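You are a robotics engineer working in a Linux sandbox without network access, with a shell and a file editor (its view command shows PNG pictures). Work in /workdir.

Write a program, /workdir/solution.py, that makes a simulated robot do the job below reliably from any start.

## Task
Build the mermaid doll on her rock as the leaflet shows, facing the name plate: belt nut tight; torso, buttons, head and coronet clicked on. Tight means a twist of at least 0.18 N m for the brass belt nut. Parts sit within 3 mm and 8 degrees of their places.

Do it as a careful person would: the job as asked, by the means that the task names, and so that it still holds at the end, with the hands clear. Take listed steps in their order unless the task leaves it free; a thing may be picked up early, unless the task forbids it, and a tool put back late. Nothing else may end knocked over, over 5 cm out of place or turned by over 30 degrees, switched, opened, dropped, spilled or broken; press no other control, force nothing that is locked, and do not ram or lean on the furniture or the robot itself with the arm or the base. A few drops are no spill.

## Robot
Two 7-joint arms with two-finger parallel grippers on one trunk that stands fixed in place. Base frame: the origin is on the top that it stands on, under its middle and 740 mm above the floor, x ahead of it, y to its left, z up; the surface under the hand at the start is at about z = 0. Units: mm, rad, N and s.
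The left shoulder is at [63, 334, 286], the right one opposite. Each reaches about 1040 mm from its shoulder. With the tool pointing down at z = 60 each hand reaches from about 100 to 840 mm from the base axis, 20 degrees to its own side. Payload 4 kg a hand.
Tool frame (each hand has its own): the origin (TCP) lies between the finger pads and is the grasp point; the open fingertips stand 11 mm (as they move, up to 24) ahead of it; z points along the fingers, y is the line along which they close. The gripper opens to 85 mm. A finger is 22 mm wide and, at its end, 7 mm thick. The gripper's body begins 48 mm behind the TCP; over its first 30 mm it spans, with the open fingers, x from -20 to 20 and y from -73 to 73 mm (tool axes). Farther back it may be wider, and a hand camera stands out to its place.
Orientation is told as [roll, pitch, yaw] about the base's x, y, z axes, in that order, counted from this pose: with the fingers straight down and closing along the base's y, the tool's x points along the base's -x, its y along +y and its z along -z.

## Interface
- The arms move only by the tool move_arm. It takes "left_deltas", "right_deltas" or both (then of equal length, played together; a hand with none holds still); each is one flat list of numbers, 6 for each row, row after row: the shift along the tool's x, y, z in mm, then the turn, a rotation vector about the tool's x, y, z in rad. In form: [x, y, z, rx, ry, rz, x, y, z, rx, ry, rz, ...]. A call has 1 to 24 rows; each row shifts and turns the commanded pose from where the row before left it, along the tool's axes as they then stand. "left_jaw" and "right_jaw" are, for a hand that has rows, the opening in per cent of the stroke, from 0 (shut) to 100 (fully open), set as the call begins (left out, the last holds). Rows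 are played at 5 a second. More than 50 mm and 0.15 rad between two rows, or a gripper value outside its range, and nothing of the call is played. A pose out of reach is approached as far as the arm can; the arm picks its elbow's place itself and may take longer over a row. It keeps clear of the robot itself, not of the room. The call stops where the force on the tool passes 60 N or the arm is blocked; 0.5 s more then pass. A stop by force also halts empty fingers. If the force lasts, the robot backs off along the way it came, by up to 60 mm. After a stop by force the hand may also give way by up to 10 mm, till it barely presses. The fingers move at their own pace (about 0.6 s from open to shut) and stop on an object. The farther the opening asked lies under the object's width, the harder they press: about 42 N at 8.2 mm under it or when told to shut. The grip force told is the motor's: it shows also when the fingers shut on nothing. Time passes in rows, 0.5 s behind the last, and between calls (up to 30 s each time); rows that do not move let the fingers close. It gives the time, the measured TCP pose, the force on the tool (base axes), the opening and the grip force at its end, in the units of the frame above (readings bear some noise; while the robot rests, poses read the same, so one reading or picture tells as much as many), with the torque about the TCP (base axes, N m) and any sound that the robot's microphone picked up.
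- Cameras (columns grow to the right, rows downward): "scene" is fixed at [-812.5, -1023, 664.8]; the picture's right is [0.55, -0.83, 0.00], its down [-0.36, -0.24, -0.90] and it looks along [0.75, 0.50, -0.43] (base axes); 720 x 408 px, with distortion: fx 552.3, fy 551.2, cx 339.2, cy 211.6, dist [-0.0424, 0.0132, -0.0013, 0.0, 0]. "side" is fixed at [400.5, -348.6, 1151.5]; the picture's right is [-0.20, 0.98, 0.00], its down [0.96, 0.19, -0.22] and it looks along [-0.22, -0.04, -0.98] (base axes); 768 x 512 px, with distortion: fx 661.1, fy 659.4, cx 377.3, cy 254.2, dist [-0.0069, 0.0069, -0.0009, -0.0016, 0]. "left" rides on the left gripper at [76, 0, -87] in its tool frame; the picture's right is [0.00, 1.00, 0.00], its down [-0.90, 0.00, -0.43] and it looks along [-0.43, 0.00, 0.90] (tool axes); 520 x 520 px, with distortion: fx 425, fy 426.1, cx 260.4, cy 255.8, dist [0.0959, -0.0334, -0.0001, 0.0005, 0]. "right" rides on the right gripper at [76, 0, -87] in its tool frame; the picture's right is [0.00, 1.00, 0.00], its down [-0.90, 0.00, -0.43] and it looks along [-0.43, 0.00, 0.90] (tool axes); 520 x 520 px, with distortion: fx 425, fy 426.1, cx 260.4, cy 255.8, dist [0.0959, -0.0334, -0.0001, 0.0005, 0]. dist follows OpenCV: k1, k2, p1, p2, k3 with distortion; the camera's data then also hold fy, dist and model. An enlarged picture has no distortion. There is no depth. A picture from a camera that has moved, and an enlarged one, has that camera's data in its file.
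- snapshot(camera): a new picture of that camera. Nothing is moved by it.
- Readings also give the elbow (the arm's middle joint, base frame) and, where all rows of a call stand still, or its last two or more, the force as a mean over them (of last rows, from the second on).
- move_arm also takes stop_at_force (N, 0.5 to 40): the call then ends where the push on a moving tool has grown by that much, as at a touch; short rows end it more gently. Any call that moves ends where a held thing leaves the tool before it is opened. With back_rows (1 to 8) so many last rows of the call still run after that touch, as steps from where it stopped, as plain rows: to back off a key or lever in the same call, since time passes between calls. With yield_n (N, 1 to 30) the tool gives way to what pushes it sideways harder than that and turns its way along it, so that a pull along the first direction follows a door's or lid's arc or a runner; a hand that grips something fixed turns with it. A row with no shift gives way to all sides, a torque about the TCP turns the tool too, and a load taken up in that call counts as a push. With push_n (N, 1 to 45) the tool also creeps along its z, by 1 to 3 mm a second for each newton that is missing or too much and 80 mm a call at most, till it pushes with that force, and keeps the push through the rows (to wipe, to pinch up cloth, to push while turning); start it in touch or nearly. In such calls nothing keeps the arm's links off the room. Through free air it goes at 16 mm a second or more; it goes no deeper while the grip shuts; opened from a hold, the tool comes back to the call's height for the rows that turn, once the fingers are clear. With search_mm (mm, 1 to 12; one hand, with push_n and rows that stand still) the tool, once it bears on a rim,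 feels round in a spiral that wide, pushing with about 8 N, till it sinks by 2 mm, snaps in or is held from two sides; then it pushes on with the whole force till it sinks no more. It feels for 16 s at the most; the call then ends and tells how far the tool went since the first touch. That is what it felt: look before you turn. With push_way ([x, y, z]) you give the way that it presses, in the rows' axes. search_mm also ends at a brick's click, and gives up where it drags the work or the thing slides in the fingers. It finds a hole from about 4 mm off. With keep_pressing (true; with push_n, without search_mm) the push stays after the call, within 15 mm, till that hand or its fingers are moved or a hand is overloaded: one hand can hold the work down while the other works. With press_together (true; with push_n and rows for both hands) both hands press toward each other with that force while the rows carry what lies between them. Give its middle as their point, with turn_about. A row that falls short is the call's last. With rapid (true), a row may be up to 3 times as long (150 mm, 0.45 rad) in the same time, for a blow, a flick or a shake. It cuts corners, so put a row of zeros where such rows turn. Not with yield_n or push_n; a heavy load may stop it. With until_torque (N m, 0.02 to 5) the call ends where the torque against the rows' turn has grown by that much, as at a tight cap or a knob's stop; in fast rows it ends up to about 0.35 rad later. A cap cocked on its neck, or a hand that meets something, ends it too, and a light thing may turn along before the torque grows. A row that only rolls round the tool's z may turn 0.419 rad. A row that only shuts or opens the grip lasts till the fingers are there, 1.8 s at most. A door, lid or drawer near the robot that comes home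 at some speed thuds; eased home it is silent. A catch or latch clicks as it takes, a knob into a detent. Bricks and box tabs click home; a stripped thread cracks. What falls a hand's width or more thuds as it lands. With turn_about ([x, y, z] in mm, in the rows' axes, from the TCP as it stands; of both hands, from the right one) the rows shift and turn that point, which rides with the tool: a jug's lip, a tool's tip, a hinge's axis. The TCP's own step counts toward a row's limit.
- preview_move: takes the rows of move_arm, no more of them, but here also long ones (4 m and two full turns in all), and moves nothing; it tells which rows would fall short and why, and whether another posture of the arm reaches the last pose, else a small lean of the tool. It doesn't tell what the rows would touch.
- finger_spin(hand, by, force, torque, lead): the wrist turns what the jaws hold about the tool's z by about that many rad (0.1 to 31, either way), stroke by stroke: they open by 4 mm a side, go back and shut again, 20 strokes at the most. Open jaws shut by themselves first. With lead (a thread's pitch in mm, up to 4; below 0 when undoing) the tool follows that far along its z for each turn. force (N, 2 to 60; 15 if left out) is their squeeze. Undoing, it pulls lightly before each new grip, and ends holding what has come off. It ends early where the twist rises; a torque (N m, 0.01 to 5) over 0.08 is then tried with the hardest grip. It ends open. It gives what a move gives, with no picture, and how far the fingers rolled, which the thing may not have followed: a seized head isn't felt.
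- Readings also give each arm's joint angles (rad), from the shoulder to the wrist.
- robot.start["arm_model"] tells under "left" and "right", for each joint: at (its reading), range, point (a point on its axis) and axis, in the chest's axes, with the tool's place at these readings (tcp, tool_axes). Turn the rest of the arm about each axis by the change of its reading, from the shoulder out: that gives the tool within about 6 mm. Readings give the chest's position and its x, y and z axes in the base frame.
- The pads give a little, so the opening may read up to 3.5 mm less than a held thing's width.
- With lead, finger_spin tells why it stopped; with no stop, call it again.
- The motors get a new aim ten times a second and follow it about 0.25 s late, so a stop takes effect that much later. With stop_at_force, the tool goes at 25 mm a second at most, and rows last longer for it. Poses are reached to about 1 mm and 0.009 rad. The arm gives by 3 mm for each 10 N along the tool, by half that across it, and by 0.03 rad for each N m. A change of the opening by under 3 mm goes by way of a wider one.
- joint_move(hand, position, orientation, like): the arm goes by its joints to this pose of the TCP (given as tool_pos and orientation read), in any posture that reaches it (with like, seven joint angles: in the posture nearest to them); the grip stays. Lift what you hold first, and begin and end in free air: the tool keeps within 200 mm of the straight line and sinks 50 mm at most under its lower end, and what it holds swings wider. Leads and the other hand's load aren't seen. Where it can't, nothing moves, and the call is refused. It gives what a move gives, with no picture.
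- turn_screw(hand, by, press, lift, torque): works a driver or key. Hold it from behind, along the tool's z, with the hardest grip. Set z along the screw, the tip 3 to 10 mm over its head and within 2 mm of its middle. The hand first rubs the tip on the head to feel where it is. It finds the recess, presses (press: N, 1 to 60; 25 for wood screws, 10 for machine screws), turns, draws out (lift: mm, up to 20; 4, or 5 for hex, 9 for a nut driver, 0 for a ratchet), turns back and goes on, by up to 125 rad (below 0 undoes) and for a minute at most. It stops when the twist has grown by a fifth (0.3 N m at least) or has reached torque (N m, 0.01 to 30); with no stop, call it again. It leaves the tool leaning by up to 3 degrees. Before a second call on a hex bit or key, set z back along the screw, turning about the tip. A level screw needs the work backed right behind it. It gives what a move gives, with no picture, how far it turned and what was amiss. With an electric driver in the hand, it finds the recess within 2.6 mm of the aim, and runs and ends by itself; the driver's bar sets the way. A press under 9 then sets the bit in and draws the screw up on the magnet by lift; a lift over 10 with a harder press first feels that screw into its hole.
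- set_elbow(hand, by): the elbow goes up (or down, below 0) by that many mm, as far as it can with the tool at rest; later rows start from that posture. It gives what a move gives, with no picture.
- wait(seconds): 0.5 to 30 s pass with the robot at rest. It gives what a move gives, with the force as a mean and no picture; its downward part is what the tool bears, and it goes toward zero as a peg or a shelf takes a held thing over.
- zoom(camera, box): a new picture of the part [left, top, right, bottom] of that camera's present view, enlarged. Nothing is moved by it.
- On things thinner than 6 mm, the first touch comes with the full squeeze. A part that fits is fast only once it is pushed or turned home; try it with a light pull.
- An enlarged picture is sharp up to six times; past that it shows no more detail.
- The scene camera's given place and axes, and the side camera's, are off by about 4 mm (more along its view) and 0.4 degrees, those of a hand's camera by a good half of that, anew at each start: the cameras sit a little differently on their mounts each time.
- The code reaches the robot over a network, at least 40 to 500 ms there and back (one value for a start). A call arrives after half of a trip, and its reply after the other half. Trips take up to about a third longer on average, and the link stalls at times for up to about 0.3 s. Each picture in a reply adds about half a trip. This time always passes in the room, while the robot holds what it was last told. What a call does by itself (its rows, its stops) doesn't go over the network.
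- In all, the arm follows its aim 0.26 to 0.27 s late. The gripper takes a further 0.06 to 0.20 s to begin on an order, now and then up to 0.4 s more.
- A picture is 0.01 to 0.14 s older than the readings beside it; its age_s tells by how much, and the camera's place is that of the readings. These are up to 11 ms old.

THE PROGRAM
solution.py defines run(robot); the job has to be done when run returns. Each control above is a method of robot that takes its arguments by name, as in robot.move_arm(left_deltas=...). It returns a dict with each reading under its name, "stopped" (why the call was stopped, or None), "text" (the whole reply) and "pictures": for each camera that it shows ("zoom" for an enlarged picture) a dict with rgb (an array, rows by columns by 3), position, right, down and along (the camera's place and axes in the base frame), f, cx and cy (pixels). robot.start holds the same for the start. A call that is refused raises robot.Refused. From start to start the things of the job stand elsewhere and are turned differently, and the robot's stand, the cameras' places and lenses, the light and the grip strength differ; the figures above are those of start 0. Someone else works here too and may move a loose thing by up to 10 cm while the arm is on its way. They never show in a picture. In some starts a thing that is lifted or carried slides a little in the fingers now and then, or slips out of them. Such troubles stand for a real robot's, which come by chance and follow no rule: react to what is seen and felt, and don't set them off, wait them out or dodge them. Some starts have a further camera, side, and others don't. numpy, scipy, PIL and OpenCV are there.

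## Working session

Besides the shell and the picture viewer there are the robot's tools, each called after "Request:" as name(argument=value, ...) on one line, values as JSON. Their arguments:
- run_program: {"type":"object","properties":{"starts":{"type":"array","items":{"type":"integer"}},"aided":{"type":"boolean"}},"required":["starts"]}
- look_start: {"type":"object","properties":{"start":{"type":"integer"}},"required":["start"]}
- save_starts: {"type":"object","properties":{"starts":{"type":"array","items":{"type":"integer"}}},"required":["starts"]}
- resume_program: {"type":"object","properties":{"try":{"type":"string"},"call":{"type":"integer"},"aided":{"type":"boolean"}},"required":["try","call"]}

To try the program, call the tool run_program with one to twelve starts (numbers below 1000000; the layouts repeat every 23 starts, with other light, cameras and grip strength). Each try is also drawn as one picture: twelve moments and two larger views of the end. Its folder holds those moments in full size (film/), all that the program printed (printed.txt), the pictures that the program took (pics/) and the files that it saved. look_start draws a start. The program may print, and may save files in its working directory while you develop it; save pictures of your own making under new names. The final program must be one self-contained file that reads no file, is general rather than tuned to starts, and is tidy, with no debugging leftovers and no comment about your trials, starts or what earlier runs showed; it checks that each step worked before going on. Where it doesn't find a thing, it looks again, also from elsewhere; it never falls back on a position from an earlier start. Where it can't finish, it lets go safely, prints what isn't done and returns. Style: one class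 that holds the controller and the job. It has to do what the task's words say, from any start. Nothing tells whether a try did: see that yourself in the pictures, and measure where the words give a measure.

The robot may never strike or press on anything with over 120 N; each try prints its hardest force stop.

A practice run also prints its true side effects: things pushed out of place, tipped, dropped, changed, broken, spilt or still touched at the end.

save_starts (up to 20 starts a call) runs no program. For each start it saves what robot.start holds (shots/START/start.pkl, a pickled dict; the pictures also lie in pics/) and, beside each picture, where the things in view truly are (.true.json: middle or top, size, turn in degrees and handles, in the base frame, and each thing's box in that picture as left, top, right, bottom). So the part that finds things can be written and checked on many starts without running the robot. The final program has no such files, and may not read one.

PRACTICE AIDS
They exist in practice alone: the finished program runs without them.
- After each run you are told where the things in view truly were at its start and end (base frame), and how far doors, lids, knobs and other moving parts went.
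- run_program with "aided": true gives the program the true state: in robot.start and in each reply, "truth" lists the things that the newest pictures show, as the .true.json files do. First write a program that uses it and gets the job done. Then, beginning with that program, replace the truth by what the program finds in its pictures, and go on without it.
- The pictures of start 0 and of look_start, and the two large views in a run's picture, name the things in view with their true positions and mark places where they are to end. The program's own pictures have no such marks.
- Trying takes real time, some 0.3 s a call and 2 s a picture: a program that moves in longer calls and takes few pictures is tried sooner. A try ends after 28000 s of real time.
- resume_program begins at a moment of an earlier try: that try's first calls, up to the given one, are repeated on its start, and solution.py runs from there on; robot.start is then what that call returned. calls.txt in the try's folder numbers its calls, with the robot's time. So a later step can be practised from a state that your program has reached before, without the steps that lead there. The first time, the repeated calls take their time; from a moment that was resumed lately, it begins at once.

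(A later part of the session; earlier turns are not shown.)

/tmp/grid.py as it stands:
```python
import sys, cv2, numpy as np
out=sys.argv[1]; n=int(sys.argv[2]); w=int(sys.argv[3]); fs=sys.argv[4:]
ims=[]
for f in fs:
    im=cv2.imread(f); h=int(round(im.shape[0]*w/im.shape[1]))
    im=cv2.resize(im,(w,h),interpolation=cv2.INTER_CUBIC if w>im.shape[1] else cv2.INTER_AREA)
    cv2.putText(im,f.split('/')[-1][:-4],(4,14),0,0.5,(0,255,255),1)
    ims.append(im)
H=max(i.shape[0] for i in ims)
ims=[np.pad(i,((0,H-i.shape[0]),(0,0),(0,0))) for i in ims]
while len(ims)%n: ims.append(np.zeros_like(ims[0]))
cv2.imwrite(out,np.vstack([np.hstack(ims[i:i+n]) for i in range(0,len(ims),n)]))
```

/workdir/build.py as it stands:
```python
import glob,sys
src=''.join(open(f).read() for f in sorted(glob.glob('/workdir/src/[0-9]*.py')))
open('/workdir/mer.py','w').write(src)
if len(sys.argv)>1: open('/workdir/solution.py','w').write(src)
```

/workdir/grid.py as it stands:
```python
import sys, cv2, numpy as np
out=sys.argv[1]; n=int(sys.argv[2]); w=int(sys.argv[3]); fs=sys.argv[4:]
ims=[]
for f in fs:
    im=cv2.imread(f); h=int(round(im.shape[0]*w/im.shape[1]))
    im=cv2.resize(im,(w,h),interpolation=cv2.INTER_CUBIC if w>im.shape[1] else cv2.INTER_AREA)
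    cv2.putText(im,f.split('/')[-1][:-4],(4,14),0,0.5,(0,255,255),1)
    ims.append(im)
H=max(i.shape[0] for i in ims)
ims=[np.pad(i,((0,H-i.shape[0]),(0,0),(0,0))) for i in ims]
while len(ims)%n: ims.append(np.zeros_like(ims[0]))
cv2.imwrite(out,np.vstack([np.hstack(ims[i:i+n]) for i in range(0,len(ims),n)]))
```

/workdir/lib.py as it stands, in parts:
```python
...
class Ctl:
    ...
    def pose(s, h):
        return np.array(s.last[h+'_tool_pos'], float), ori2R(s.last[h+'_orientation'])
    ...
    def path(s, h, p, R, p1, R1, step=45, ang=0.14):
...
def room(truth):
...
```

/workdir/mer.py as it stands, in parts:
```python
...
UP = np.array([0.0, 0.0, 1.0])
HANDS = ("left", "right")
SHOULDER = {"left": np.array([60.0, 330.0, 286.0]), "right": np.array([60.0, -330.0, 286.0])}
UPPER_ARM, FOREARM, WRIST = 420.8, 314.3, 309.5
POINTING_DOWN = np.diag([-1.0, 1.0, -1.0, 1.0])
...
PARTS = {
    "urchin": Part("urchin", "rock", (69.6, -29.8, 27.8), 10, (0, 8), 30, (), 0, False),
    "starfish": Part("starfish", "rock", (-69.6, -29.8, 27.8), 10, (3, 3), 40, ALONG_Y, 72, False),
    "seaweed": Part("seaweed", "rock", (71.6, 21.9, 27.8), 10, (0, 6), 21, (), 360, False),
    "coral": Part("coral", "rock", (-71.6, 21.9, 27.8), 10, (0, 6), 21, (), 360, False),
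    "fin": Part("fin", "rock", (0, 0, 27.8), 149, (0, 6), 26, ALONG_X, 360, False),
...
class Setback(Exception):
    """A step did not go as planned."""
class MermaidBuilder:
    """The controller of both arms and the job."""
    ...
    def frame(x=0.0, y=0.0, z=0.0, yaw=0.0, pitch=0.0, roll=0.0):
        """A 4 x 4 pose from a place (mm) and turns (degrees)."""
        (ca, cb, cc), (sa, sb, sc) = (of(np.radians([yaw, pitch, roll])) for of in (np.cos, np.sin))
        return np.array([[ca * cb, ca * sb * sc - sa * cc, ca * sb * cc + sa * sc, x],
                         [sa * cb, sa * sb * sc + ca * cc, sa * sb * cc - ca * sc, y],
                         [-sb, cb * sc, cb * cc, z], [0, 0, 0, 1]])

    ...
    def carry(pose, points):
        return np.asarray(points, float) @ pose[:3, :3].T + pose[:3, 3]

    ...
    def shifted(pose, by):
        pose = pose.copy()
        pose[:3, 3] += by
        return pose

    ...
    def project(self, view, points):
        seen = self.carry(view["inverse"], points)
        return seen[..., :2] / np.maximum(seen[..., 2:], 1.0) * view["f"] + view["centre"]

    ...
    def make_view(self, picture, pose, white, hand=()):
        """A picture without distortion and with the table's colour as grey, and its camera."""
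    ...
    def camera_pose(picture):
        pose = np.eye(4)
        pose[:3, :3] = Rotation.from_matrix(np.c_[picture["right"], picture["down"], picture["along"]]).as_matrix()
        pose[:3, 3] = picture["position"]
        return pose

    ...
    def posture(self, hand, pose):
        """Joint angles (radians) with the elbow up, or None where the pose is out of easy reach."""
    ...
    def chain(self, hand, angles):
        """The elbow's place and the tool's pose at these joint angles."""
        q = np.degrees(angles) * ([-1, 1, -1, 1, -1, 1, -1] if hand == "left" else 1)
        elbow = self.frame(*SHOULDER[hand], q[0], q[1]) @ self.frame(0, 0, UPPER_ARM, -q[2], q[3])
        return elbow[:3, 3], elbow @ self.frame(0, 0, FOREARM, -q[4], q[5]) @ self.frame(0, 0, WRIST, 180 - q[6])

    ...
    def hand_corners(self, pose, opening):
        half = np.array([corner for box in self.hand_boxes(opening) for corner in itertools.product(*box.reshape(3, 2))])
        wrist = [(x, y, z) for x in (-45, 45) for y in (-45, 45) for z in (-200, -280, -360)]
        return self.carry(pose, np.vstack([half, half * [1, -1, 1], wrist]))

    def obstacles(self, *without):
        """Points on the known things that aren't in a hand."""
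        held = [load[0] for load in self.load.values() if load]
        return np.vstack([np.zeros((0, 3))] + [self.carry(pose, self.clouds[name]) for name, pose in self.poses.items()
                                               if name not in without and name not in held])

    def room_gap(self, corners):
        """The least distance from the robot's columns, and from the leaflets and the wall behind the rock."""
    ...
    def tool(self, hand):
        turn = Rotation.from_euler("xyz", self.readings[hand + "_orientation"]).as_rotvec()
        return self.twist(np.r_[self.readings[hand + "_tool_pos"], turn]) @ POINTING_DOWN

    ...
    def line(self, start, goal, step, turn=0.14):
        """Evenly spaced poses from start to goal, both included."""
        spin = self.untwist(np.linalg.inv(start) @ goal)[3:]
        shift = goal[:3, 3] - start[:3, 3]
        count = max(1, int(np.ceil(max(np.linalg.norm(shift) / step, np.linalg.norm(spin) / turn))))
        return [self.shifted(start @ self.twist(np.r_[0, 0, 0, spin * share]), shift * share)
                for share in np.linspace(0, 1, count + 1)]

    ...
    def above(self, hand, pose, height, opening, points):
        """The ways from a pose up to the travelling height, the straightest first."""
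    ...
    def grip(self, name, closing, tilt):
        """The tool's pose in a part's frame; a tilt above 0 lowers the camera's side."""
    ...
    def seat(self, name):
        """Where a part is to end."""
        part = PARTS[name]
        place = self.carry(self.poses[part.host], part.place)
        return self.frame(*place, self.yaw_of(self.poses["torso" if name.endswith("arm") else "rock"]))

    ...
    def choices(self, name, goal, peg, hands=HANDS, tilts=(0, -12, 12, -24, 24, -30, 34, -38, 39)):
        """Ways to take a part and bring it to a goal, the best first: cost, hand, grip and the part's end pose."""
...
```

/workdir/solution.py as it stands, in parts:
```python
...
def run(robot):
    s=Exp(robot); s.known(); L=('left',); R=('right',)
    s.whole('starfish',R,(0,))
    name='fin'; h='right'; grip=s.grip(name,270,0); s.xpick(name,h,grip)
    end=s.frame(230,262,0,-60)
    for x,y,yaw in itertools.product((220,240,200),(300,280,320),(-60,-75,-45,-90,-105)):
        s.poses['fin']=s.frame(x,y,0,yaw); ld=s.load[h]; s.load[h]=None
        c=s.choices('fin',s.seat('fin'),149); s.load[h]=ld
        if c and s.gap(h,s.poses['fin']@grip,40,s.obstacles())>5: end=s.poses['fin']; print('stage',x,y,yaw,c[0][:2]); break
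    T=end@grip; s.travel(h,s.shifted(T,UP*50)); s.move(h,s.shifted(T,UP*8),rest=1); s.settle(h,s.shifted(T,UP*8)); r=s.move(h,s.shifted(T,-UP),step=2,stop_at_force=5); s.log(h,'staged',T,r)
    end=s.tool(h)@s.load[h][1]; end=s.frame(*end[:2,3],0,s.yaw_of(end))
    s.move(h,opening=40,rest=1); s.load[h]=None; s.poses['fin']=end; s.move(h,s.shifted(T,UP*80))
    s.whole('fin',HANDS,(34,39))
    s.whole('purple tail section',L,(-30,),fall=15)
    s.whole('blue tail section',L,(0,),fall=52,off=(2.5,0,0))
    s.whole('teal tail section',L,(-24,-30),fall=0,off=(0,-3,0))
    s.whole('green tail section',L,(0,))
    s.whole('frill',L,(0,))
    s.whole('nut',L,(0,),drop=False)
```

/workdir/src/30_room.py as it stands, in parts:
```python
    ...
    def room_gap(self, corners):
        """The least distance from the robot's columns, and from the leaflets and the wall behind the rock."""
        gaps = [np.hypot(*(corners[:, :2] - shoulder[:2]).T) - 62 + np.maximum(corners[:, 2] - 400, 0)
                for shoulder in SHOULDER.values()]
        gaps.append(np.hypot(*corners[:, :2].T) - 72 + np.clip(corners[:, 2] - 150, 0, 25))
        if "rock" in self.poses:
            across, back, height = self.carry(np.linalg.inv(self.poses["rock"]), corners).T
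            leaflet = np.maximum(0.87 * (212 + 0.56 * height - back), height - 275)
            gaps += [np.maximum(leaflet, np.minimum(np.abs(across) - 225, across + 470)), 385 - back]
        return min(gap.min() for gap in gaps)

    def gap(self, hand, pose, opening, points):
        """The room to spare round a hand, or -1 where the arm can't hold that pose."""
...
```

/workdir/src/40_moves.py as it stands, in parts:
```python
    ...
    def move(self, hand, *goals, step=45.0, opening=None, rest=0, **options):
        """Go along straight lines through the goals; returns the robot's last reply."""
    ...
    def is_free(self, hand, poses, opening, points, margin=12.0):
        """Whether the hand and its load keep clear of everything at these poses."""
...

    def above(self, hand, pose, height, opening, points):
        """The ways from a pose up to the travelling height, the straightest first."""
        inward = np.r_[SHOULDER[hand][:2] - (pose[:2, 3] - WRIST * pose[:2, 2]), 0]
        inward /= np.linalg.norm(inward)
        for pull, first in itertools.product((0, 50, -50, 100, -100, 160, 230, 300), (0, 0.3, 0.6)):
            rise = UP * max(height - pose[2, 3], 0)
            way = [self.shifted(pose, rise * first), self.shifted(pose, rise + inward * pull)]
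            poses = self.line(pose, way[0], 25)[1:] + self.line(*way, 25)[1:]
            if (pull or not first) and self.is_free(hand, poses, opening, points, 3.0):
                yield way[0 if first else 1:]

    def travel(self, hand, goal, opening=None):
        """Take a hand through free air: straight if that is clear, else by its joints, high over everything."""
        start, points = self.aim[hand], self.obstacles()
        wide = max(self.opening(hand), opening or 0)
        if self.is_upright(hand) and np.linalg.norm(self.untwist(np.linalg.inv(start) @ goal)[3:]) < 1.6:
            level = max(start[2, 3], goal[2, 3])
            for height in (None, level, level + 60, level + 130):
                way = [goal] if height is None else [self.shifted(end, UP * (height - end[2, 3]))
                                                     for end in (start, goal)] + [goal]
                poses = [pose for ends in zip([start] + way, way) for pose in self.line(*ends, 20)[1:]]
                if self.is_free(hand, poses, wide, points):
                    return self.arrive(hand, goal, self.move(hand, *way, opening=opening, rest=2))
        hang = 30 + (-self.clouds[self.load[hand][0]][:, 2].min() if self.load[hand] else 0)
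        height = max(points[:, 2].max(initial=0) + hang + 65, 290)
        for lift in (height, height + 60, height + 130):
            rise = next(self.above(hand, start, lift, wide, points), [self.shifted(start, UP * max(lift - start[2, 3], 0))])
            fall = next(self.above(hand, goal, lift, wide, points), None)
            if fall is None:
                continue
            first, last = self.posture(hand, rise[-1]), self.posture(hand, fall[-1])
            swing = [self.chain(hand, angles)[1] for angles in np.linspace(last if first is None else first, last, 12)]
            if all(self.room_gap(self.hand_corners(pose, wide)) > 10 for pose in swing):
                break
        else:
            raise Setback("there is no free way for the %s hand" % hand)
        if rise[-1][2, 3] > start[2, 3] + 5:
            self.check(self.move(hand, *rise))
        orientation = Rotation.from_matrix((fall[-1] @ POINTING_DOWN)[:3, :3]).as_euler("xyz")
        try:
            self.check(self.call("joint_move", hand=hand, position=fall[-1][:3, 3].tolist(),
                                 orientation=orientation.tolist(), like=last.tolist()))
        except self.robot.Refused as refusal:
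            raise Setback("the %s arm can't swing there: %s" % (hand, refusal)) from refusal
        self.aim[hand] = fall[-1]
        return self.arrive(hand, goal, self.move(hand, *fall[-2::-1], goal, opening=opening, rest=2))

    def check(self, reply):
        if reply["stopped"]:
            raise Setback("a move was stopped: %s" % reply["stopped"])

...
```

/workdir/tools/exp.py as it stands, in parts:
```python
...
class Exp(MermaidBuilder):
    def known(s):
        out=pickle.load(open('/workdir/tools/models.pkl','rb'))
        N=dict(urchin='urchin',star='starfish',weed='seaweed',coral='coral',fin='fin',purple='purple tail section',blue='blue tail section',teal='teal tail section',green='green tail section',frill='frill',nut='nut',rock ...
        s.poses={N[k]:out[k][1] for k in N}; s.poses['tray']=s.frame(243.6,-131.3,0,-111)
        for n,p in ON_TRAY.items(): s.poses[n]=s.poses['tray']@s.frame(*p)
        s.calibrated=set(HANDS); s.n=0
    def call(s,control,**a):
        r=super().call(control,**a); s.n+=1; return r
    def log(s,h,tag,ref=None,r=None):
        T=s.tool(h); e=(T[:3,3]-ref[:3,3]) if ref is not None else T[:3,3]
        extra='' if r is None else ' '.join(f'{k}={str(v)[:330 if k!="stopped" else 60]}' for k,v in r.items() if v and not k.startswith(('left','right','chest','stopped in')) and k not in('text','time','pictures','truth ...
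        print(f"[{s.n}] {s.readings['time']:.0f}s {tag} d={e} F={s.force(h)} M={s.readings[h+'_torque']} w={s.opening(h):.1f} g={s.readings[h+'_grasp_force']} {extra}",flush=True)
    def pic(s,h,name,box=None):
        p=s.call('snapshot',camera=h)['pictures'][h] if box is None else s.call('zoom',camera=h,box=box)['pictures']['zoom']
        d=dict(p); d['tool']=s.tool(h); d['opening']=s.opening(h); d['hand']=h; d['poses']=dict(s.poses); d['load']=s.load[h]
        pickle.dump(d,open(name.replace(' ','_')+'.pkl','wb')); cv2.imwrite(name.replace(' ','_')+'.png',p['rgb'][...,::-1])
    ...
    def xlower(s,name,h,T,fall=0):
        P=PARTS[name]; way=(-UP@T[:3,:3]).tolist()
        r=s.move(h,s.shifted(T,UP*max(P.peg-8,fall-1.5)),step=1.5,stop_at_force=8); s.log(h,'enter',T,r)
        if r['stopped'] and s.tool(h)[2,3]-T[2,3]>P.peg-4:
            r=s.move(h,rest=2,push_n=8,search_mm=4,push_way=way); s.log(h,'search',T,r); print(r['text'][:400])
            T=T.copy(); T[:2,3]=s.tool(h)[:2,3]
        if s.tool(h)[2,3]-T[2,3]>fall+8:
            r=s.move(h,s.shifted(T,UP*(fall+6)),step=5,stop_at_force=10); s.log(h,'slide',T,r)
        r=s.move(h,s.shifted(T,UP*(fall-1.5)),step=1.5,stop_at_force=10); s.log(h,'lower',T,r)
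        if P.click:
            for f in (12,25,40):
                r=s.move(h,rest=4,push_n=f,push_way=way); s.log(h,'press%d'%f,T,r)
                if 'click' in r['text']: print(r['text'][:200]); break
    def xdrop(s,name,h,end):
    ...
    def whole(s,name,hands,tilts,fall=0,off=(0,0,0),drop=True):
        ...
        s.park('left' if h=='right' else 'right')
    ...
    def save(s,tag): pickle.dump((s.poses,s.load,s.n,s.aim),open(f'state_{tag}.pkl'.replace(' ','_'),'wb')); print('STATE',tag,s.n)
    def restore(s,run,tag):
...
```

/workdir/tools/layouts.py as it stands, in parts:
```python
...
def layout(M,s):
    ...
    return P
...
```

```bash
cd /workdir; cat > /tmp/t.py <<'E'
import sys; sys.path.insert(0,'/workdir/tools')
from layouts import *
np.set_printoptions(precision=2,suppress=True)
M=MermaidBuilder(Fake); M.poses=layout(M,1); M.poses['fin']=M.frame(220,300,0,-75)
g=M.frame(60,-330,430,-105) @ M.frame(270, yaw=180) @ POINTING_DOWN
T=M.shifted(M.frame(220,300,0,-75)@M.grip('fin',270,0),UP*80)
r=next(M.above('right',T,290,40,M.obstacles())); print(r)
for q in np.linspace(M.posture('right',r[-1]),M.posture('right',g),12):
    P=M.chain('right',q)[1]; print(P[:3,3],M.room_gap(M.hand_corners(P,40)))
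E
python3 /tmp/t.py
```

```text
[array([[  0.97,   0.26,   0.  , 207.69],
       [  0.26,  -0.97,   0.  , 251.54],
       [  0.  ,   0.  ,  -1.  , 290.  ],
       [  0.  ,   0.  ,   0.  ,   1.  ]])]
[207.69 251.54 290.  ] 48.26397863835524
[353.57 164.79 313.83] 218.67168118465122
[462.32  43.68 335.7 ] 98.50775542342961
[526.83 -97.71 355.5 ] 12.126028733589067
[ 545.   -244.28  373.12] -26.857332911842548
[ 519.62 -381.63  388.49] -18.207320136269516
[ 457.77 -497.54  401.52] 26.550917466302224
[ 369.64 -583.19  412.15] 105.1742870464189
[ 267.25 -633.87  420.34] 206.37304297764598
[ 162.86 -649.14  426.06] 261.5937553088722
[  67.56 -632.54  429.28] 234.78516778417833
[  -9.88 -590.8   430.  ] 205.04110640950648
```

```bash
cd /workdir; cat > /tmp/t.py <<'E'
import sys; sys.path.insert(0,'/workdir/tools')
from layouts import *
np.set_printoptions(precision=1,suppress=True)
M=MermaidBuilder(Fake)
ims=[]
for s in (0,1,3,4,5,6):
    d=pickle.load(open(f'/workdir/shots/{s}/start.pkl','rb')); P=layout(M,s)
    p=d['pictures'].get('side')
    if p is None: continue
    v=M.make_view(p,M.camera_pose(p),np.ones(3))
    X,Y=np.meshgrid(np.arange(-900,700,2.),np.arange(560,-500,-2.)); uv=M.project(v,M.carry(P['rock'],np.stack([X,Y,0*X],-1))).astype(np.float32)
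    im=cv2.remap(v['rgb'],uv[...,0],uv[...,1],1).clip(0,255).astype(np.uint8)[...,::-1].copy()
    for y in (212,385,450): cv2.line(im,(0,(560-y)//2),(800,(560-y)//2),(0,255,0),1)
    for x in (-470,-225,225): cv2.line(im,((x+900)//2,0),((x+900)//2,530),(0,255,255),1)
    ims.append(im)
cv2.imwrite('/tmp/g.png',np.vstack([np.hstack(ims[:2]),np.hstack(ims[2:4])]))
E
python3 /tmp/t.py
```

```text
(no output)
```

View /tmp/g.png

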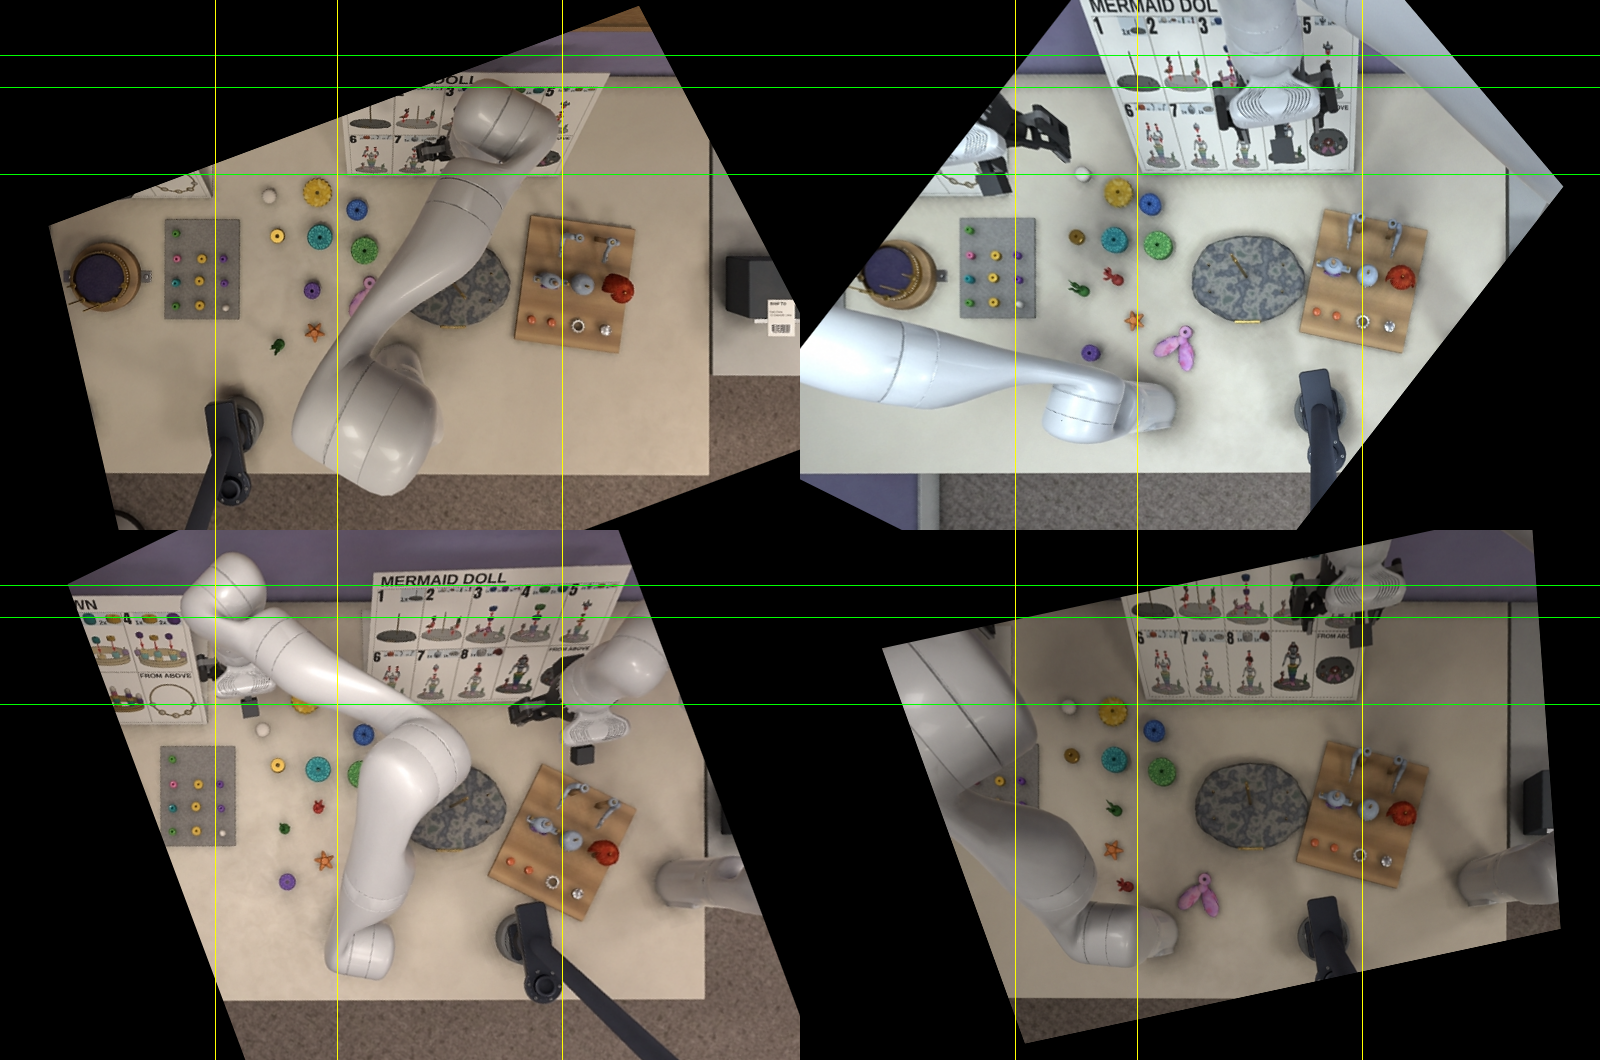

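```bash
cd /workdir
python3 - <<'E'
s=open('/workdir/src/30_room.py').read()
i=s.index('            leaflet = np.max'); j=s.index('        return min(gap.min() for gap in gaps)')
s=s[:i]+'''            for foot, aside in ((212, np.abs(across) - 225), (160, across + 470)):
                gaps.append(np.maximum.reduce([0.87 * (foot + 0.56 * height - back), height - 275, aside]))
            gaps += [np.maximum(across + 415, height - 35), 398 - back]
'''+s[j:]
s=s.replace("from the robot's columns, and from the leaflets and the wall behind the rock","from the robot's columns, the leaflets and wall behind the rock, and the other kit")
open('/workdir/src/30_room.py','w').write(s)
s=open('/workdir/src/40_moves.py').read()
i=s.index('    def above('); j=s.index('    def travel(')
s=s[:i]+'''    def above(self, hand, pose, height, opening, points):
        """Free ways from a pose up to the travelling height, the straightest first."""
        inward = np.r_[SHOULDER[hand][:2] - (pose[:2, 3] - WRIST * pose[:2, 2]), 0]
        inward /= np.linalg.norm(inward)
        rise, ways = UP * max(height - pose[2, 3], 0), []
        for pull in (0, 80, -70, 170, 280, -140):
            for first in (0, 0.3, 0.7) if pull else (0,):
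                way = [self.shifted(pose, rise * first), self.shifted(pose, rise + inward * pull)]
                poses = self.line(pose, way[0], 30)[1:] + self.line(*way, 30)[1:]
                if self.is_free(hand, poses, opening, points, 3.0):
                    ways.append(way[0 if first else 1:])
                    yield ways[-1]
                    break

    def swing_is_free(self, hand, first, last, opening):
        """Whether the straight way between two postures keeps off the room."""
        poses = [self.chain(hand, angles)[1] for angles in np.linspace(first, last, 14)[1:]]
        return all(self.room_gap(self.hand_corners(pose, opening)) > 10 for pose in poses)

    def route(self, hand, goal, opening, points):
        """The ways up from where the hand is and from its goal, between whose ends the arm may swing."""
        start = self.aim[hand]
        hang = 30 + (-self.clouds[self.load[hand][0]][:, 2].min() if self.load[hand] else 0)
        height = max(points[:, 2].max(initial=0) + hang + 65, 290)
        for level in (height, height + 70):
            rises = list(self.above(hand, start, level, opening, points))
            for fall in self.above(hand, goal, level, opening, points):
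                last = self.posture(hand, fall[-1])
                if not rises:
                    return [self.shifted(start, UP * max(level - start[2, 3], 0))], fall
                for rise in rises:
                    if self.swing_is_free(hand, self.posture(hand, rise[-1]), last, opening):
                        return rise, fall
        raise Setback("there is no free way for the %s hand" % hand)

'''+s[j:]
s=s.replace("        rise, ways = UP * max(height - pose[2, 3], 0), []\n","        rise = UP * max(height - pose[2, 3], 0)\n").replace("                    ways.append(way[0 if first else 1:])\n                    yield ways[-1]\n","                    yield way[0 if first else 1:]\n")
i=s.index('        hang = 30 + (-self.clouds[self.load[hand][0]][:, 2].min() if self.load[hand] else 0)\n        height = max(points[:, 2].max(initial=0) + hang + 65, 290)\n        for lift'); j=s.index('        orientation = Rotation')
s=s[:i]+'''        rise, fall = self.route(hand, goal, wide, points)
        if np.linalg.norm(rise[-1][:3, 3] - start[:3, 3]) > 5:
            self.check(self.move(hand, *rise))
'''+s[j:]
s=s.replace("like=last.tolist()","like=self.posture(hand, fall[-1]).tolist()")
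open('/workdir/src/40_moves.py','w').write(s)
s=open('/workdir/tools/exp.py').read()
s=s.replace("; print(r['text'][:400])","").replace("print(r['text'][:200]); break","break").replace('[:330 if k!="stopped" else 60]','[:200 if k!="stopped" else 110]')
open('/workdir/tools/exp.py','w').write(s)
E
python3 build.py; python3 - <<'E'
s=open('/workdir/solution.py').read()
i=s.index("    s.whole('starfish'"); j=s.index("    s.whole('fin'")
s=s[:i]+"    s.poses['starfish']=s.seat('starfish'); s.poses['fin']=s.frame(219.5,299,0,-74.5); s.n=41\n"+s[j:]
open('/workdir/solution.py','w').write(s)
E
tail -3 runs/011_start1/calls.txt
```

```text
39 79.2 s move_arm
40 80.6 s move_arm
41 81.9 s move_arm
```

Request:
resume_program(try="011_start1", call=41)

```text
start 1: the program crashed; ended at 132 s after 24 calls; force stops 0; side effects: none; picture: runs/012_start1/film.png
truly, at the start (base frame, mm): display rock middle [279.0, 101.0, 88.0], turned -99.0 degrees; pink tail fin middle [172.0, 257.0, 6.0], turned -126.0 degrees; purple tail section middle [183.0, 428.0, 12.0], turned -80.0 degrees; blue tail section middle [452.0, 266.0, 12.0], turned -99.0 degrees; teal tail section middle [394.0, 346.0, 12.0], turned -99.0 degrees; green tail section middle [371.0, 264.0, 12.0], turned -99.0 degrees; yellow hip frill middle [492.0, 329.0, 5.0], turned -97.0 degrees; right doll arm middle [325.0, -118.0, 53.0], turned -111.0 degrees; left doll arm middle [299.0, -186.0, 53.0], turned -111.0 degrees; pearl necklace middle [160.0, -110.0, 12.0], turned -111.0 degrees; red yarn wig middle [222.0, -191.0, 47.0], turned -111.0 degrees; red coral middle [320.0, 357.0, 31.0], turned -99.0 degrees; felt seaweed middle [308.0, 428.0, 35.0], turned -134.0 degrees;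 orange starfish middle [234.0, 336.0, 7.0], turned -134.0 degrees; white sea urchin middle [537.0, 392.0, 10.0], turned -113.0 degrees; brass belt nut middle [416.0, 424.0, 6.0], turned -99.0 degrees
truly, at the end (base frame, mm): display rock middle [279.0, 101.0, 88.0], turned -99.0 degrees; pink tail fin middle [251.0, 104.0, 145.0], turned -96.0 degrees; purple tail section middle [183.0, 428.0, 12.0], turned -80.0 degrees; blue tail section middle [452.0, 266.0, 12.0], turned -99.0 degrees; teal tail section middle [394.0, 346.0, 12.0], turned -99.0 degrees; green tail section middle [371.0, 264.0, 12.0], turned -99.0 degrees; yellow hip frill middle [492.0, 329.0, 5.0], turned -97.0 degrees; right doll arm middle [325.0, -118.0, 53.0], turned -111.0 degrees; left doll arm middle [299.0, -186.0, 53.0], turned -111.0 degrees; pearl necklace middle [160.0, -110.0, 12.0], turned -111.0 degrees; red yarn wig middle [222.0, -191.0, 47.0], turned -111.0 degrees; red coral middle [320.0, 357.0, 31.0], turned -99.0 degrees; felt seaweed middle [308.0, 428.0, 35.0], turned -134.0 degrees; orange starfish middle [260.0, 173.0, 35.0], turned -99.0 degrees; white sea urchin middle [537.0, 392.0, 10.0], turned -113.0 degrees; brass belt nut middle [416.0, 424.0, 6.0], turned -99.0 degrees
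== fin left 33.3 tilt 39
[48] 107s fin near d=[ 0.6 -0.4 -0.4] F=[0.4 0.6 0. ] M=[0.0, 0.01, 0.01] w=37.6 g=0.0 
[50] 110s down d=[0.4 0.5 0.6] F=[0.5 0.1 0.6] M=[0.0, -0.02, 0.0] w=37.6 g=0.2 
[51] 112s shut d=[0.3 0.5 0.7] F=[ 0.3 -0.3  0.2] M=[0.0, 0.02, 0.05] w=25.5 g=38.5 
[54] 115s lifted d=[228.6 302.5 107.5] F=[0.1 0.1 0.6] M=[-0.01, 0.02, 0.0] w=25.5 g=38.4 
[57] 120s hover d=[-0.8  0.7 -1. ] F=[0.  0.5 0.2] M=[-0.02, 0.02, -0.01] w=25.5 g=38.6 
[58] 121s settled d=[ 0.1 -0.1  0.5] F=[-0.3 -0.4 -0.1] M=[0.02, -0.01, -0.01] w=25.5 g=38.7 
STATE fin_hover 59
[60] 124s enter d=[ -0.7  -0.7 141.7] F=[ 0.3  1.1 -0.1] M=[-0.01, 0.03, 0.0] w=25.5 g=38.4 
[61] 126s slide d=[ -0.5  -0.6 124.3] F=[0.6 0.2 0.7] M=[-0.04, 0.01, 0.04] w=25.5 g=38.6 stopped=stopped in row 6 (left hand): the force on the tool changed by as much as was asked; the commanded pose now li
[62] 128s lower d=[ -0.3  -0.6 124.3] F=[-0.2  0.6  0.8] M=[0.01, 0.01, 0.02] w=25.5 g=39.0 stopped=stopped in row 5 (left hand): the force on the tool changed by as much as was asked; the commanded pose now li
[63] 130s open d=[289.6  97.4 179.8] F=[ 0.6  0.1 -0.3] M=[0.0, 0.02, 0.01] w=35.3 g=0.0 
STATE fin 65
Traceback (most recent call last):
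  File "solution.py", line 7, in run
    s.whole('purple tail section',L,(-30,),fall=15)
    ~~~~~~~^^^^^^^^^^^^^^^^^^^^^^^^^^^^^^^^^^^^^^^^
  File "/workdir/tools/exp.py", line 54, in whole
    P=PARTS[name]; c=s.choices(name,s.shifted(s.seat(name),UP*fall),P.peg-fall,hands,tilts); cost,h,grip,end=c[0]; end=s.shifted(end,-UP*fall)
                                                                                                             ~^^^
IndexError: list index out of range
```

```bash
cd /workdir
python3 - <<'E'
s=open('/workdir/tools/exp.py').read()
i=s.index("        r=s.move(h,s.shifted(T,UP*max(P.peg-8"); j=s.index("        if P.click:")
s=s[:i]+'''        for k in range(5):
            left=s.tool(h)[2,3]-T[2,3]
            r=s.move(h,s.shifted(T,UP*(fall-1.5)),step=2 if left-fall<25 or left>P.peg-30 else 5,stop_at_force=8); s.log(h,'lower',T,r)
            if s.tool(h)[2,3]-T[2,3]<fall+(6 if P.click else 2) or name=='nut' and s.tool(h)[2,3]-T[2,3]<9: break
            r=s.move(h,rest=2,push_n=8,search_mm=4,push_way=way); s.log(h,'search',T,r)
            T=T.copy(); T[:2,3]=s.tool(h)[:2,3]
            if s.tool(h)[2,3]-T[2,3]<fall+2: break
'''+s[j:]
open('/workdir/tools/exp.py','w').write(s)
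E
cat > solution.py <<'E'
import sys; sys.path.insert(0,'/workdir/tools')
from exp import *
def run(robot):
    s=Exp(robot); s.known(); L=('left',); R=('right',); s.restore('012_start1','fin_hover')
    end=s.seat('fin'); T=end@np.linalg.inv(s.load['left'][1]); s.xlower('fin','left',T); s.xdrop('fin','left',end); s.save('fin')
    def tryit(name,*opts,**k):
        for hands,tilts,fall in opts:
            if s.choices(name,s.shifted(s.seat(name),UP*fall),PARTS[name].peg-fall,hands,tilts): return s.whole(name,hands,tilts,fall,**k)
        print('none',name)
    tryit('purple tail section',(L,(-30,-24),25),(L,(34,39),0),(HANDS,(-30,-24,34,39),25))
    tryit('blue tail section',(L,(0,),60),(L,(-30,-24),0),off=(2.5,0,0))
    tryit('teal tail section',(L,(-24,-30),0),(L,(0,),35),off=(0,-3,0))
    tryit('green tail section',(L,(0,),0),(L,(0,),10))
    tryit('frill',(L,(0,),0))
    tryit('nut',(L,(0,),0),drop=False)
    for k in range(3):
        r=s.call('finger_spin',hand='left',by=20.,force=20.,torque=0.25,lead=1.); s.log('left','spin',None,r); s.pic('left','spin%d'%k); s.save('spin%d'%k)
E

```

```text
(no output)
```

Request:
resume_program(try="012_start1", call=59)

```text
start 1: the program ran to its end; ended at 572 s after 121 calls; force stops 0; side effects: none; picture: runs/013_start1/film.png
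truly, at the start (base frame, mm): display rock middle [279.0, 101.0, 88.0], turned -99.0 degrees; pink tail fin middle [172.0, 257.0, 6.0], turned -126.0 degrees; purple tail section middle [183.0, 428.0, 12.0], turned -80.0 degrees; blue tail section middle [452.0, 266.0, 12.0], turned -99.0 degrees; teal tail section middle [394.0, 346.0, 12.0], turned -99.0 degrees; green tail section middle [371.0, 264.0, 12.0], turned -99.0 degrees; yellow hip frill middle [492.0, 329.0, 5.0], turned -97.0 degrees; right doll arm middle [325.0, -118.0, 53.0], turned -111.0 degrees; left doll arm middle [299.0, -186.0, 53.0], turned -111.0 degrees; pearl necklace middle [160.0, -110.0, 12.0], turned -111.0 degrees; red yarn wig middle [222.0, -191.0, 47.0], turned -111.0 degrees; red coral middle [320.0, 357.0, 31.0], turned -99.0 degrees; felt seaweed middle [308.0, 428.0, 35.0], turned -134.0 degrees; orange starfish middle [234.0, 336.0, 7.0], turned -134.0 degrees; white sea urchin middle [537.0, 392.0, 10.0], turned -113.0 degrees; brass belt nut middle [416.0, 424.0, 6.0], turned -99.0 degrees
truly, at the end (base frame, mm): display rock middle [279.0, 101.0, 88.0], turned -99.0 degrees; pink tail fin middle [255.0, 105.0, 34.0], turned 83.0 degrees; purple tail section middle [279.0, 101.0, 48.0], turned -75.0 degrees; blue tail section middle [279.0, 101.0, 72.0], turned -97.0 degrees; teal tail section middle [279.0, 101.0, 96.0], turned -179.0 degrees; green tail section middle [371.0, 264.0, 12.0], turned -99.0 degrees; yellow hip frill middle [279.0, 102.0, 113.0], turned -104.0 degrees; right doll arm middle [325.0, -118.0, 53.0], turned -111.0 degrees; left doll arm middle [299.0, -186.0, 53.0], turned -111.0 degrees; pearl necklace middle [160.0, -110.0, 12.0],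 turned -111.0 degrees; red yarn wig middle [222.0, -191.0, 47.0], turned -111.0 degrees; red coral middle [320.0, 357.0, 31.0], turned -99.0 degrees; felt seaweed middle [308.0, 428.0, 35.0], turned -134.0 degrees; orange starfish middle [260.0, 173.0, 35.0], turned -99.0 degrees; white sea urchin middle [537.0, 392.0, 10.0], turned -113.0 degrees; brass belt nut middle [279.0, 101.0, 152.0], turned -90.0 degrees
 137
none green tail section
== frill left 6.4 tilt -0
[142] 338s frill near d=[-0.9  0.2 -0.4] F=[0.6 0.5 0.3] M=[0.03, 0.02, 0.01] w=68.4 g=0.0 
[146] 343s down d=[0.4 0.3 0.5] F=[0.2 0.6 0.1] M=[0.03, 0.03, 0.01] w=68.4 g=0.1 
[147] 345s shut d=[0.6 0.3 0.9] F=[ 1.1 -0.7  1.8] M=[-0.03, -0.07, 0.01] w=55.7 g=39.0 
[150] 349s lifted d=[492.8 327.7 102.1] F=[0.2 0.1 0.5] M=[0.02, 0.02, -0.06] w=55.7 g=38.8 
[153] 354s hover d=[ 0.6  1.8 -0.8] F=[-0.7 -0.1  0. ] M=[-0.01, 0.0, 0.0] w=55.7 g=38.9 
[154] 355s settled d=[-0.3 -0.5  0.4] F=[0.6 0.2 0. ] M=[-0.03, -0.03, 0.01] w=55.7 g=38.5 
STATE frill_hover 155
[156] 360s lower d=[ 0.1 -0.6 15.8] F=[-0.8  0.8  0.9] M=[0.01, -0.01, -0.01] w=55.7 g=38.8 stopped=stopped in row 19 (left hand): the force on the tool changed by as much as was asked; the commanded pose now l
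[157] 365s search d=[ -0.5  -0.5 -26.5] F=[0.2 0.3 1.5] M=[-0.04, 0.01, 0.03] w=54.5 g=35.5 stopped=stopped in row 2 (left hand): it sank and bears again, or is held from two sides; the commanded pose is now th the left tool went since the first touch=[-0.8, 0.1, -42.5]
[158] 367s open d=[279.  100.3 131.7] F=[-0.4 -0.1  0. ] M=[0.02, 0.01, -0.02] w=65.4 g=0.1 
STATE frill 160
== nut left 11.3 tilt -0
[163] 375s nut near d=[0.3 0.2 0.4] F=[0.  0.1 0.2] M=[-0.01, -0.02, 0.04] w=39.6 g=0.0 
[164] 377s down d=[-0.   0.4  0.9] F=[-0.3 -0.5  0.2] M=[-0.03, -0.03, 0.04] w=39.6 g=0.0 
[165] 378s shut d=[0.3 0.4 1.2] F=[ 0.9 -0.3  0.1] M=[-0.01, 0.02, 0.0] w=27.5 g=38.8 
[168] 382s lifted d=[416.3 422.4 107.2] F=[0.1 0.5 0. ] M=[-0.02, 0.01, 0.0] w=27.5 g=38.8 
[171] 387s hover d=[ 1.9 -0.6 -1.6] F=[ 0.1  0.6 -0.3] M=[0.02, 0.01, -0.01] w=27.5 g=38.5 
[172] 388s settled d=[0.1 0.6 0.1] F=[ 0.  -0.2 -0.3] M=[0.01, -0.02, 0.03] w=27.5 g=39.0 
STATE nut_hover 173
[174] 393s lower d=[-1.2 -0.3  6.2] F=[ 2.3 -2.8  0.1] M=[0.0, -0.03, -0.02] w=27.5 g=39.2 stopped=stopped in row 19 (left hand): the force on the tool changed by as much as was asked; the commanded pose now l
STATE nut 174
[175] 458s spin d=[278.4 101.1 177.3] F=[-0.4  0.8  0.4] M=[-0.01, -0.02, -0.01] w=41.9 g=0.0 fingers rolled=15.882 strokes=6
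STATE spin0 176
[177] 531s spin d=[278.8 100.9 174.6] F=[ 0.5 -0.9  0.3] M=[0.02, -0.01, -0.05] w=41.9 g=0.0 fingers rolled=15.708 strokes=6
STATE spin1 178
[179] 572s spin d=[278.8 101.5 173.2] F=[-0.3 -0.1  0. ] M=[0.02, -0.01, 0.02] w=41.9 g=0.1 stopped=the twist at the wrist rose to the torque asked for fingers rolled=5.603 strokes=4
STATE spin2 180
```

```bash
cd /workdir; grep -v "near\|STATE\|lifted\|settled" runs/013_start1/printed.txt | sed 's/stopped=stopped in row [0-9]* (.* hand)://; s/; the commanded pose[a-z '"'"']*//; s/the force on the tool changed by as much as was asked/FORCE/' | cut -c1-220 | head -36; cd runs/013_start1;  python3 ../../grid.py /tmp/h.png 6 260 fin_e.png purple_tail_section_{a,b,c,d,e}.png blue_tail_section_{c,d,e}.png teal_tail_section_{c,d,e}.png frill_{b,d,e}.png nut_d.png spin0.png spin2.png
```

```text
[60] 126s lower d=[ -0.6   0.  143.1] F=[1.  0.4 0.4] M=[-0.01, 0.01, -0.01] w=0.0 g=31.1  FORCE
[61] 144s search d=[  3.8   0.3 139.6] F=[ 2.2 -2.7  7.8] M=[-0.05, 0.02, 0.04] w=0.0 g=31.0 the left tool went since the first touch=[3.3, 0.5, -2.8]
[62] 145s lower d=[  0.2  -0.3 139.5] F=[2.1 0.5 2. ] M=[0.01, -0.04, 0.0] w=0.0 g=31.4  FORCE
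[63] 163s search d=[  5.8   1.1 134.8] F=[ 0.7 -1.2  6.9] M=[-0.01, 0.15, 0.03] w=0.0 g=31.6 the left tool went since the first touch=[5.9, 1.2, -4.8]
[64] 164s lower d=[  0.3   0.  134.7] F=[0.7 0.2 2.1] M=[0.01, 0.04, -0.03] w=0.0 g=31.3  FORCE
[65] 178s search d=[ 5.3  1.4 54.2] F=[1.  0.9 0.2] M=[0.01, 0.0, -0.01] w=0.0 g=31.6 the left tool went since the first touch=[4.9, 1.9, -80.4]
[66] 181s lower d=[ 0.5 -1.2 -2. ] F=[-0.2 -0.4 -0.4] M=[0.03, 0.01, 0.0] w=0.0 g=31.5 
[67] 182s open d=[306.  100.6  53.9] F=[-0.8  0.9 -0.5] M=[0.01, 0.02, 0.0] w=34.6 g=0.0 
== purple tail section left 24.2 tilt 39
[76] 196s down d=[ 1.8 -0.1  1. ] F=[ 0.4 -0.7 -0.8] M=[0.02, 0.01, -0.01] w=44.9 g=0.0 
[77] 198s shut d=[ 1.7 -0.1  1.2] F=[-0.3  0.5 -0.8] M=[0.02, -0.02, -0.02] w=32.6 g=38.5 
[83] 206s hover d=[ 1.8 -1.1  3. ] F=[-0.2 -0.2  0.3] M=[0.0, -0.02, 0.01] w=32.6 g=38.7 
[88] 216s lower d=[ -0.7  -0.1 112.3] F=[-0.2  0.   0.4] M=[0.03, -0.03, -0.03] w=32.6 g=39.1  FORCE
[89] 225s search d=[-1.2  1.2 32.2] F=[-0.6 -0.7 -0.1] M=[0.01, -0.02, 0.02] w=32.6 g=38.4 the left tool went since the first touch=[-0.2, 1.4, -79.9]
[90] 227s lower d=[ 0.2 -0.2 -1.2] F=[1.9 0.1 0.3] M=[0.0, -0.01, -0.02] w=32.6 g=39.1 
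[91] 229s open d=[287.7 108.4  70.6] F=[-0.1  1.   0.9] M=[-0.03, -0.01, -0.04] w=42.2 g=0.0 
== blue tail section left 7.9 tilt -0
[99] 241s down d=[ 0.5  0.5 -0.3] F=[ 0.3 -0.4  0.8] M=[-0.02, 0.04, 0.0] w=54.2 g=0.0 
[100] 243s shut d=[ 0.5  0.5 -0.2] F=[-0.3  0.5  0. ] M=[-0.05, 0.01, 0.02] w=41.3 g=38.5 
[106] 251s hover d=[ 0.3 -1.1 -0. ] F=[ 0.3 -0.1 -1.2] M=[0.02, 0.02, 0.02] w=41.3 g=38.9 
[109] 258s lower d=[-1.3  1.1 88.4] F=[-2.9 -1.1  0.7] M=[-0.03, 0.08, 0.0] w=41.3 g=39.1  FORCE
[110] 266s search d=[-2.6 -0.1 31.5] F=[-1.   0.9  1.2] M=[-0.02, 0.02, 0.03] w=41.3 g=38.4  it sank and bears again, or is held from two sides=[-1.3, -1.0, -57.0]
[111] 267s open d=[280.1 100.7 128.6] F=[-0.8  0.2 -0.2] M=[0.03, -0.01, 0.0] w=51.6 g=0.1 
== teal tail section left 28.9 tilt -30
[122] 287s down d=[ 1.1 -0.5 -0. ] F=[-0.2 -0.3  0.6] M=[0.01, 0.04, -0.02] w=62.3 g=0.1 
[123] 288s shut d=[ 1.4 -0.5  0.9] F=[ 0.8 -0.7  0.8] M=[0.0, 0.0, 0.06] w=49.8 g=38.8 
[129] 297s hover d=[ 0.6  0.2 -0.6] F=[ 0.  -0.6  0.2] M=[-0.02, 0.03, -0.01] w=48.9 g=36.1 
[132] 302s lower d=[-0.5 -0.9 87.9] F=[-0.6 -0.3  0.4] M=[-0.04, 0.01, 0.03] w=48.9 g=36.4  FORCE
[133] 314s search d=[-0.3  4.5  8.2] F=[-0.3 -0.7  0.2] M=[-0.05, 0.03, 0.01] w=48.9 g=35.8 the left tool went since the first touch=[0.1, 5.2, -79.6]
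[134] 315s lower d=[-0.4 -0.1 -0.4] F=[ 2.5 -1.7  4.1] M=[0.08, 0.06, -0.01] w=48.9 g=35.9 
[135] 318s open d=[272.9  97.6 118.5] F=[-0.5  0.1  0.6] M=[-0.01, 0.0, -0.03] w=59.7 g=0.1 
none green tail section
== frill left 6.4 tilt -0
[146] 343s down d=[0.4 0.3 0.5] F=[0.2 0.6 0.1] M=[0.03, 0.03, 0.01] w=68.4 g=0.1 
[147] 345s shut d=[0.6 0.3 0.9] F=[ 1.1 -0.7  1.8] M=[-0.03, -0.07, 0.01] w=55.7 g=39.0 
[153] 354s hover d=[ 0.6  1.8 -0.8] F=[-0.7 -0.1  0. ] M=[-0.01, 0.0, 0.0] w=55.7 g=38.9 
```

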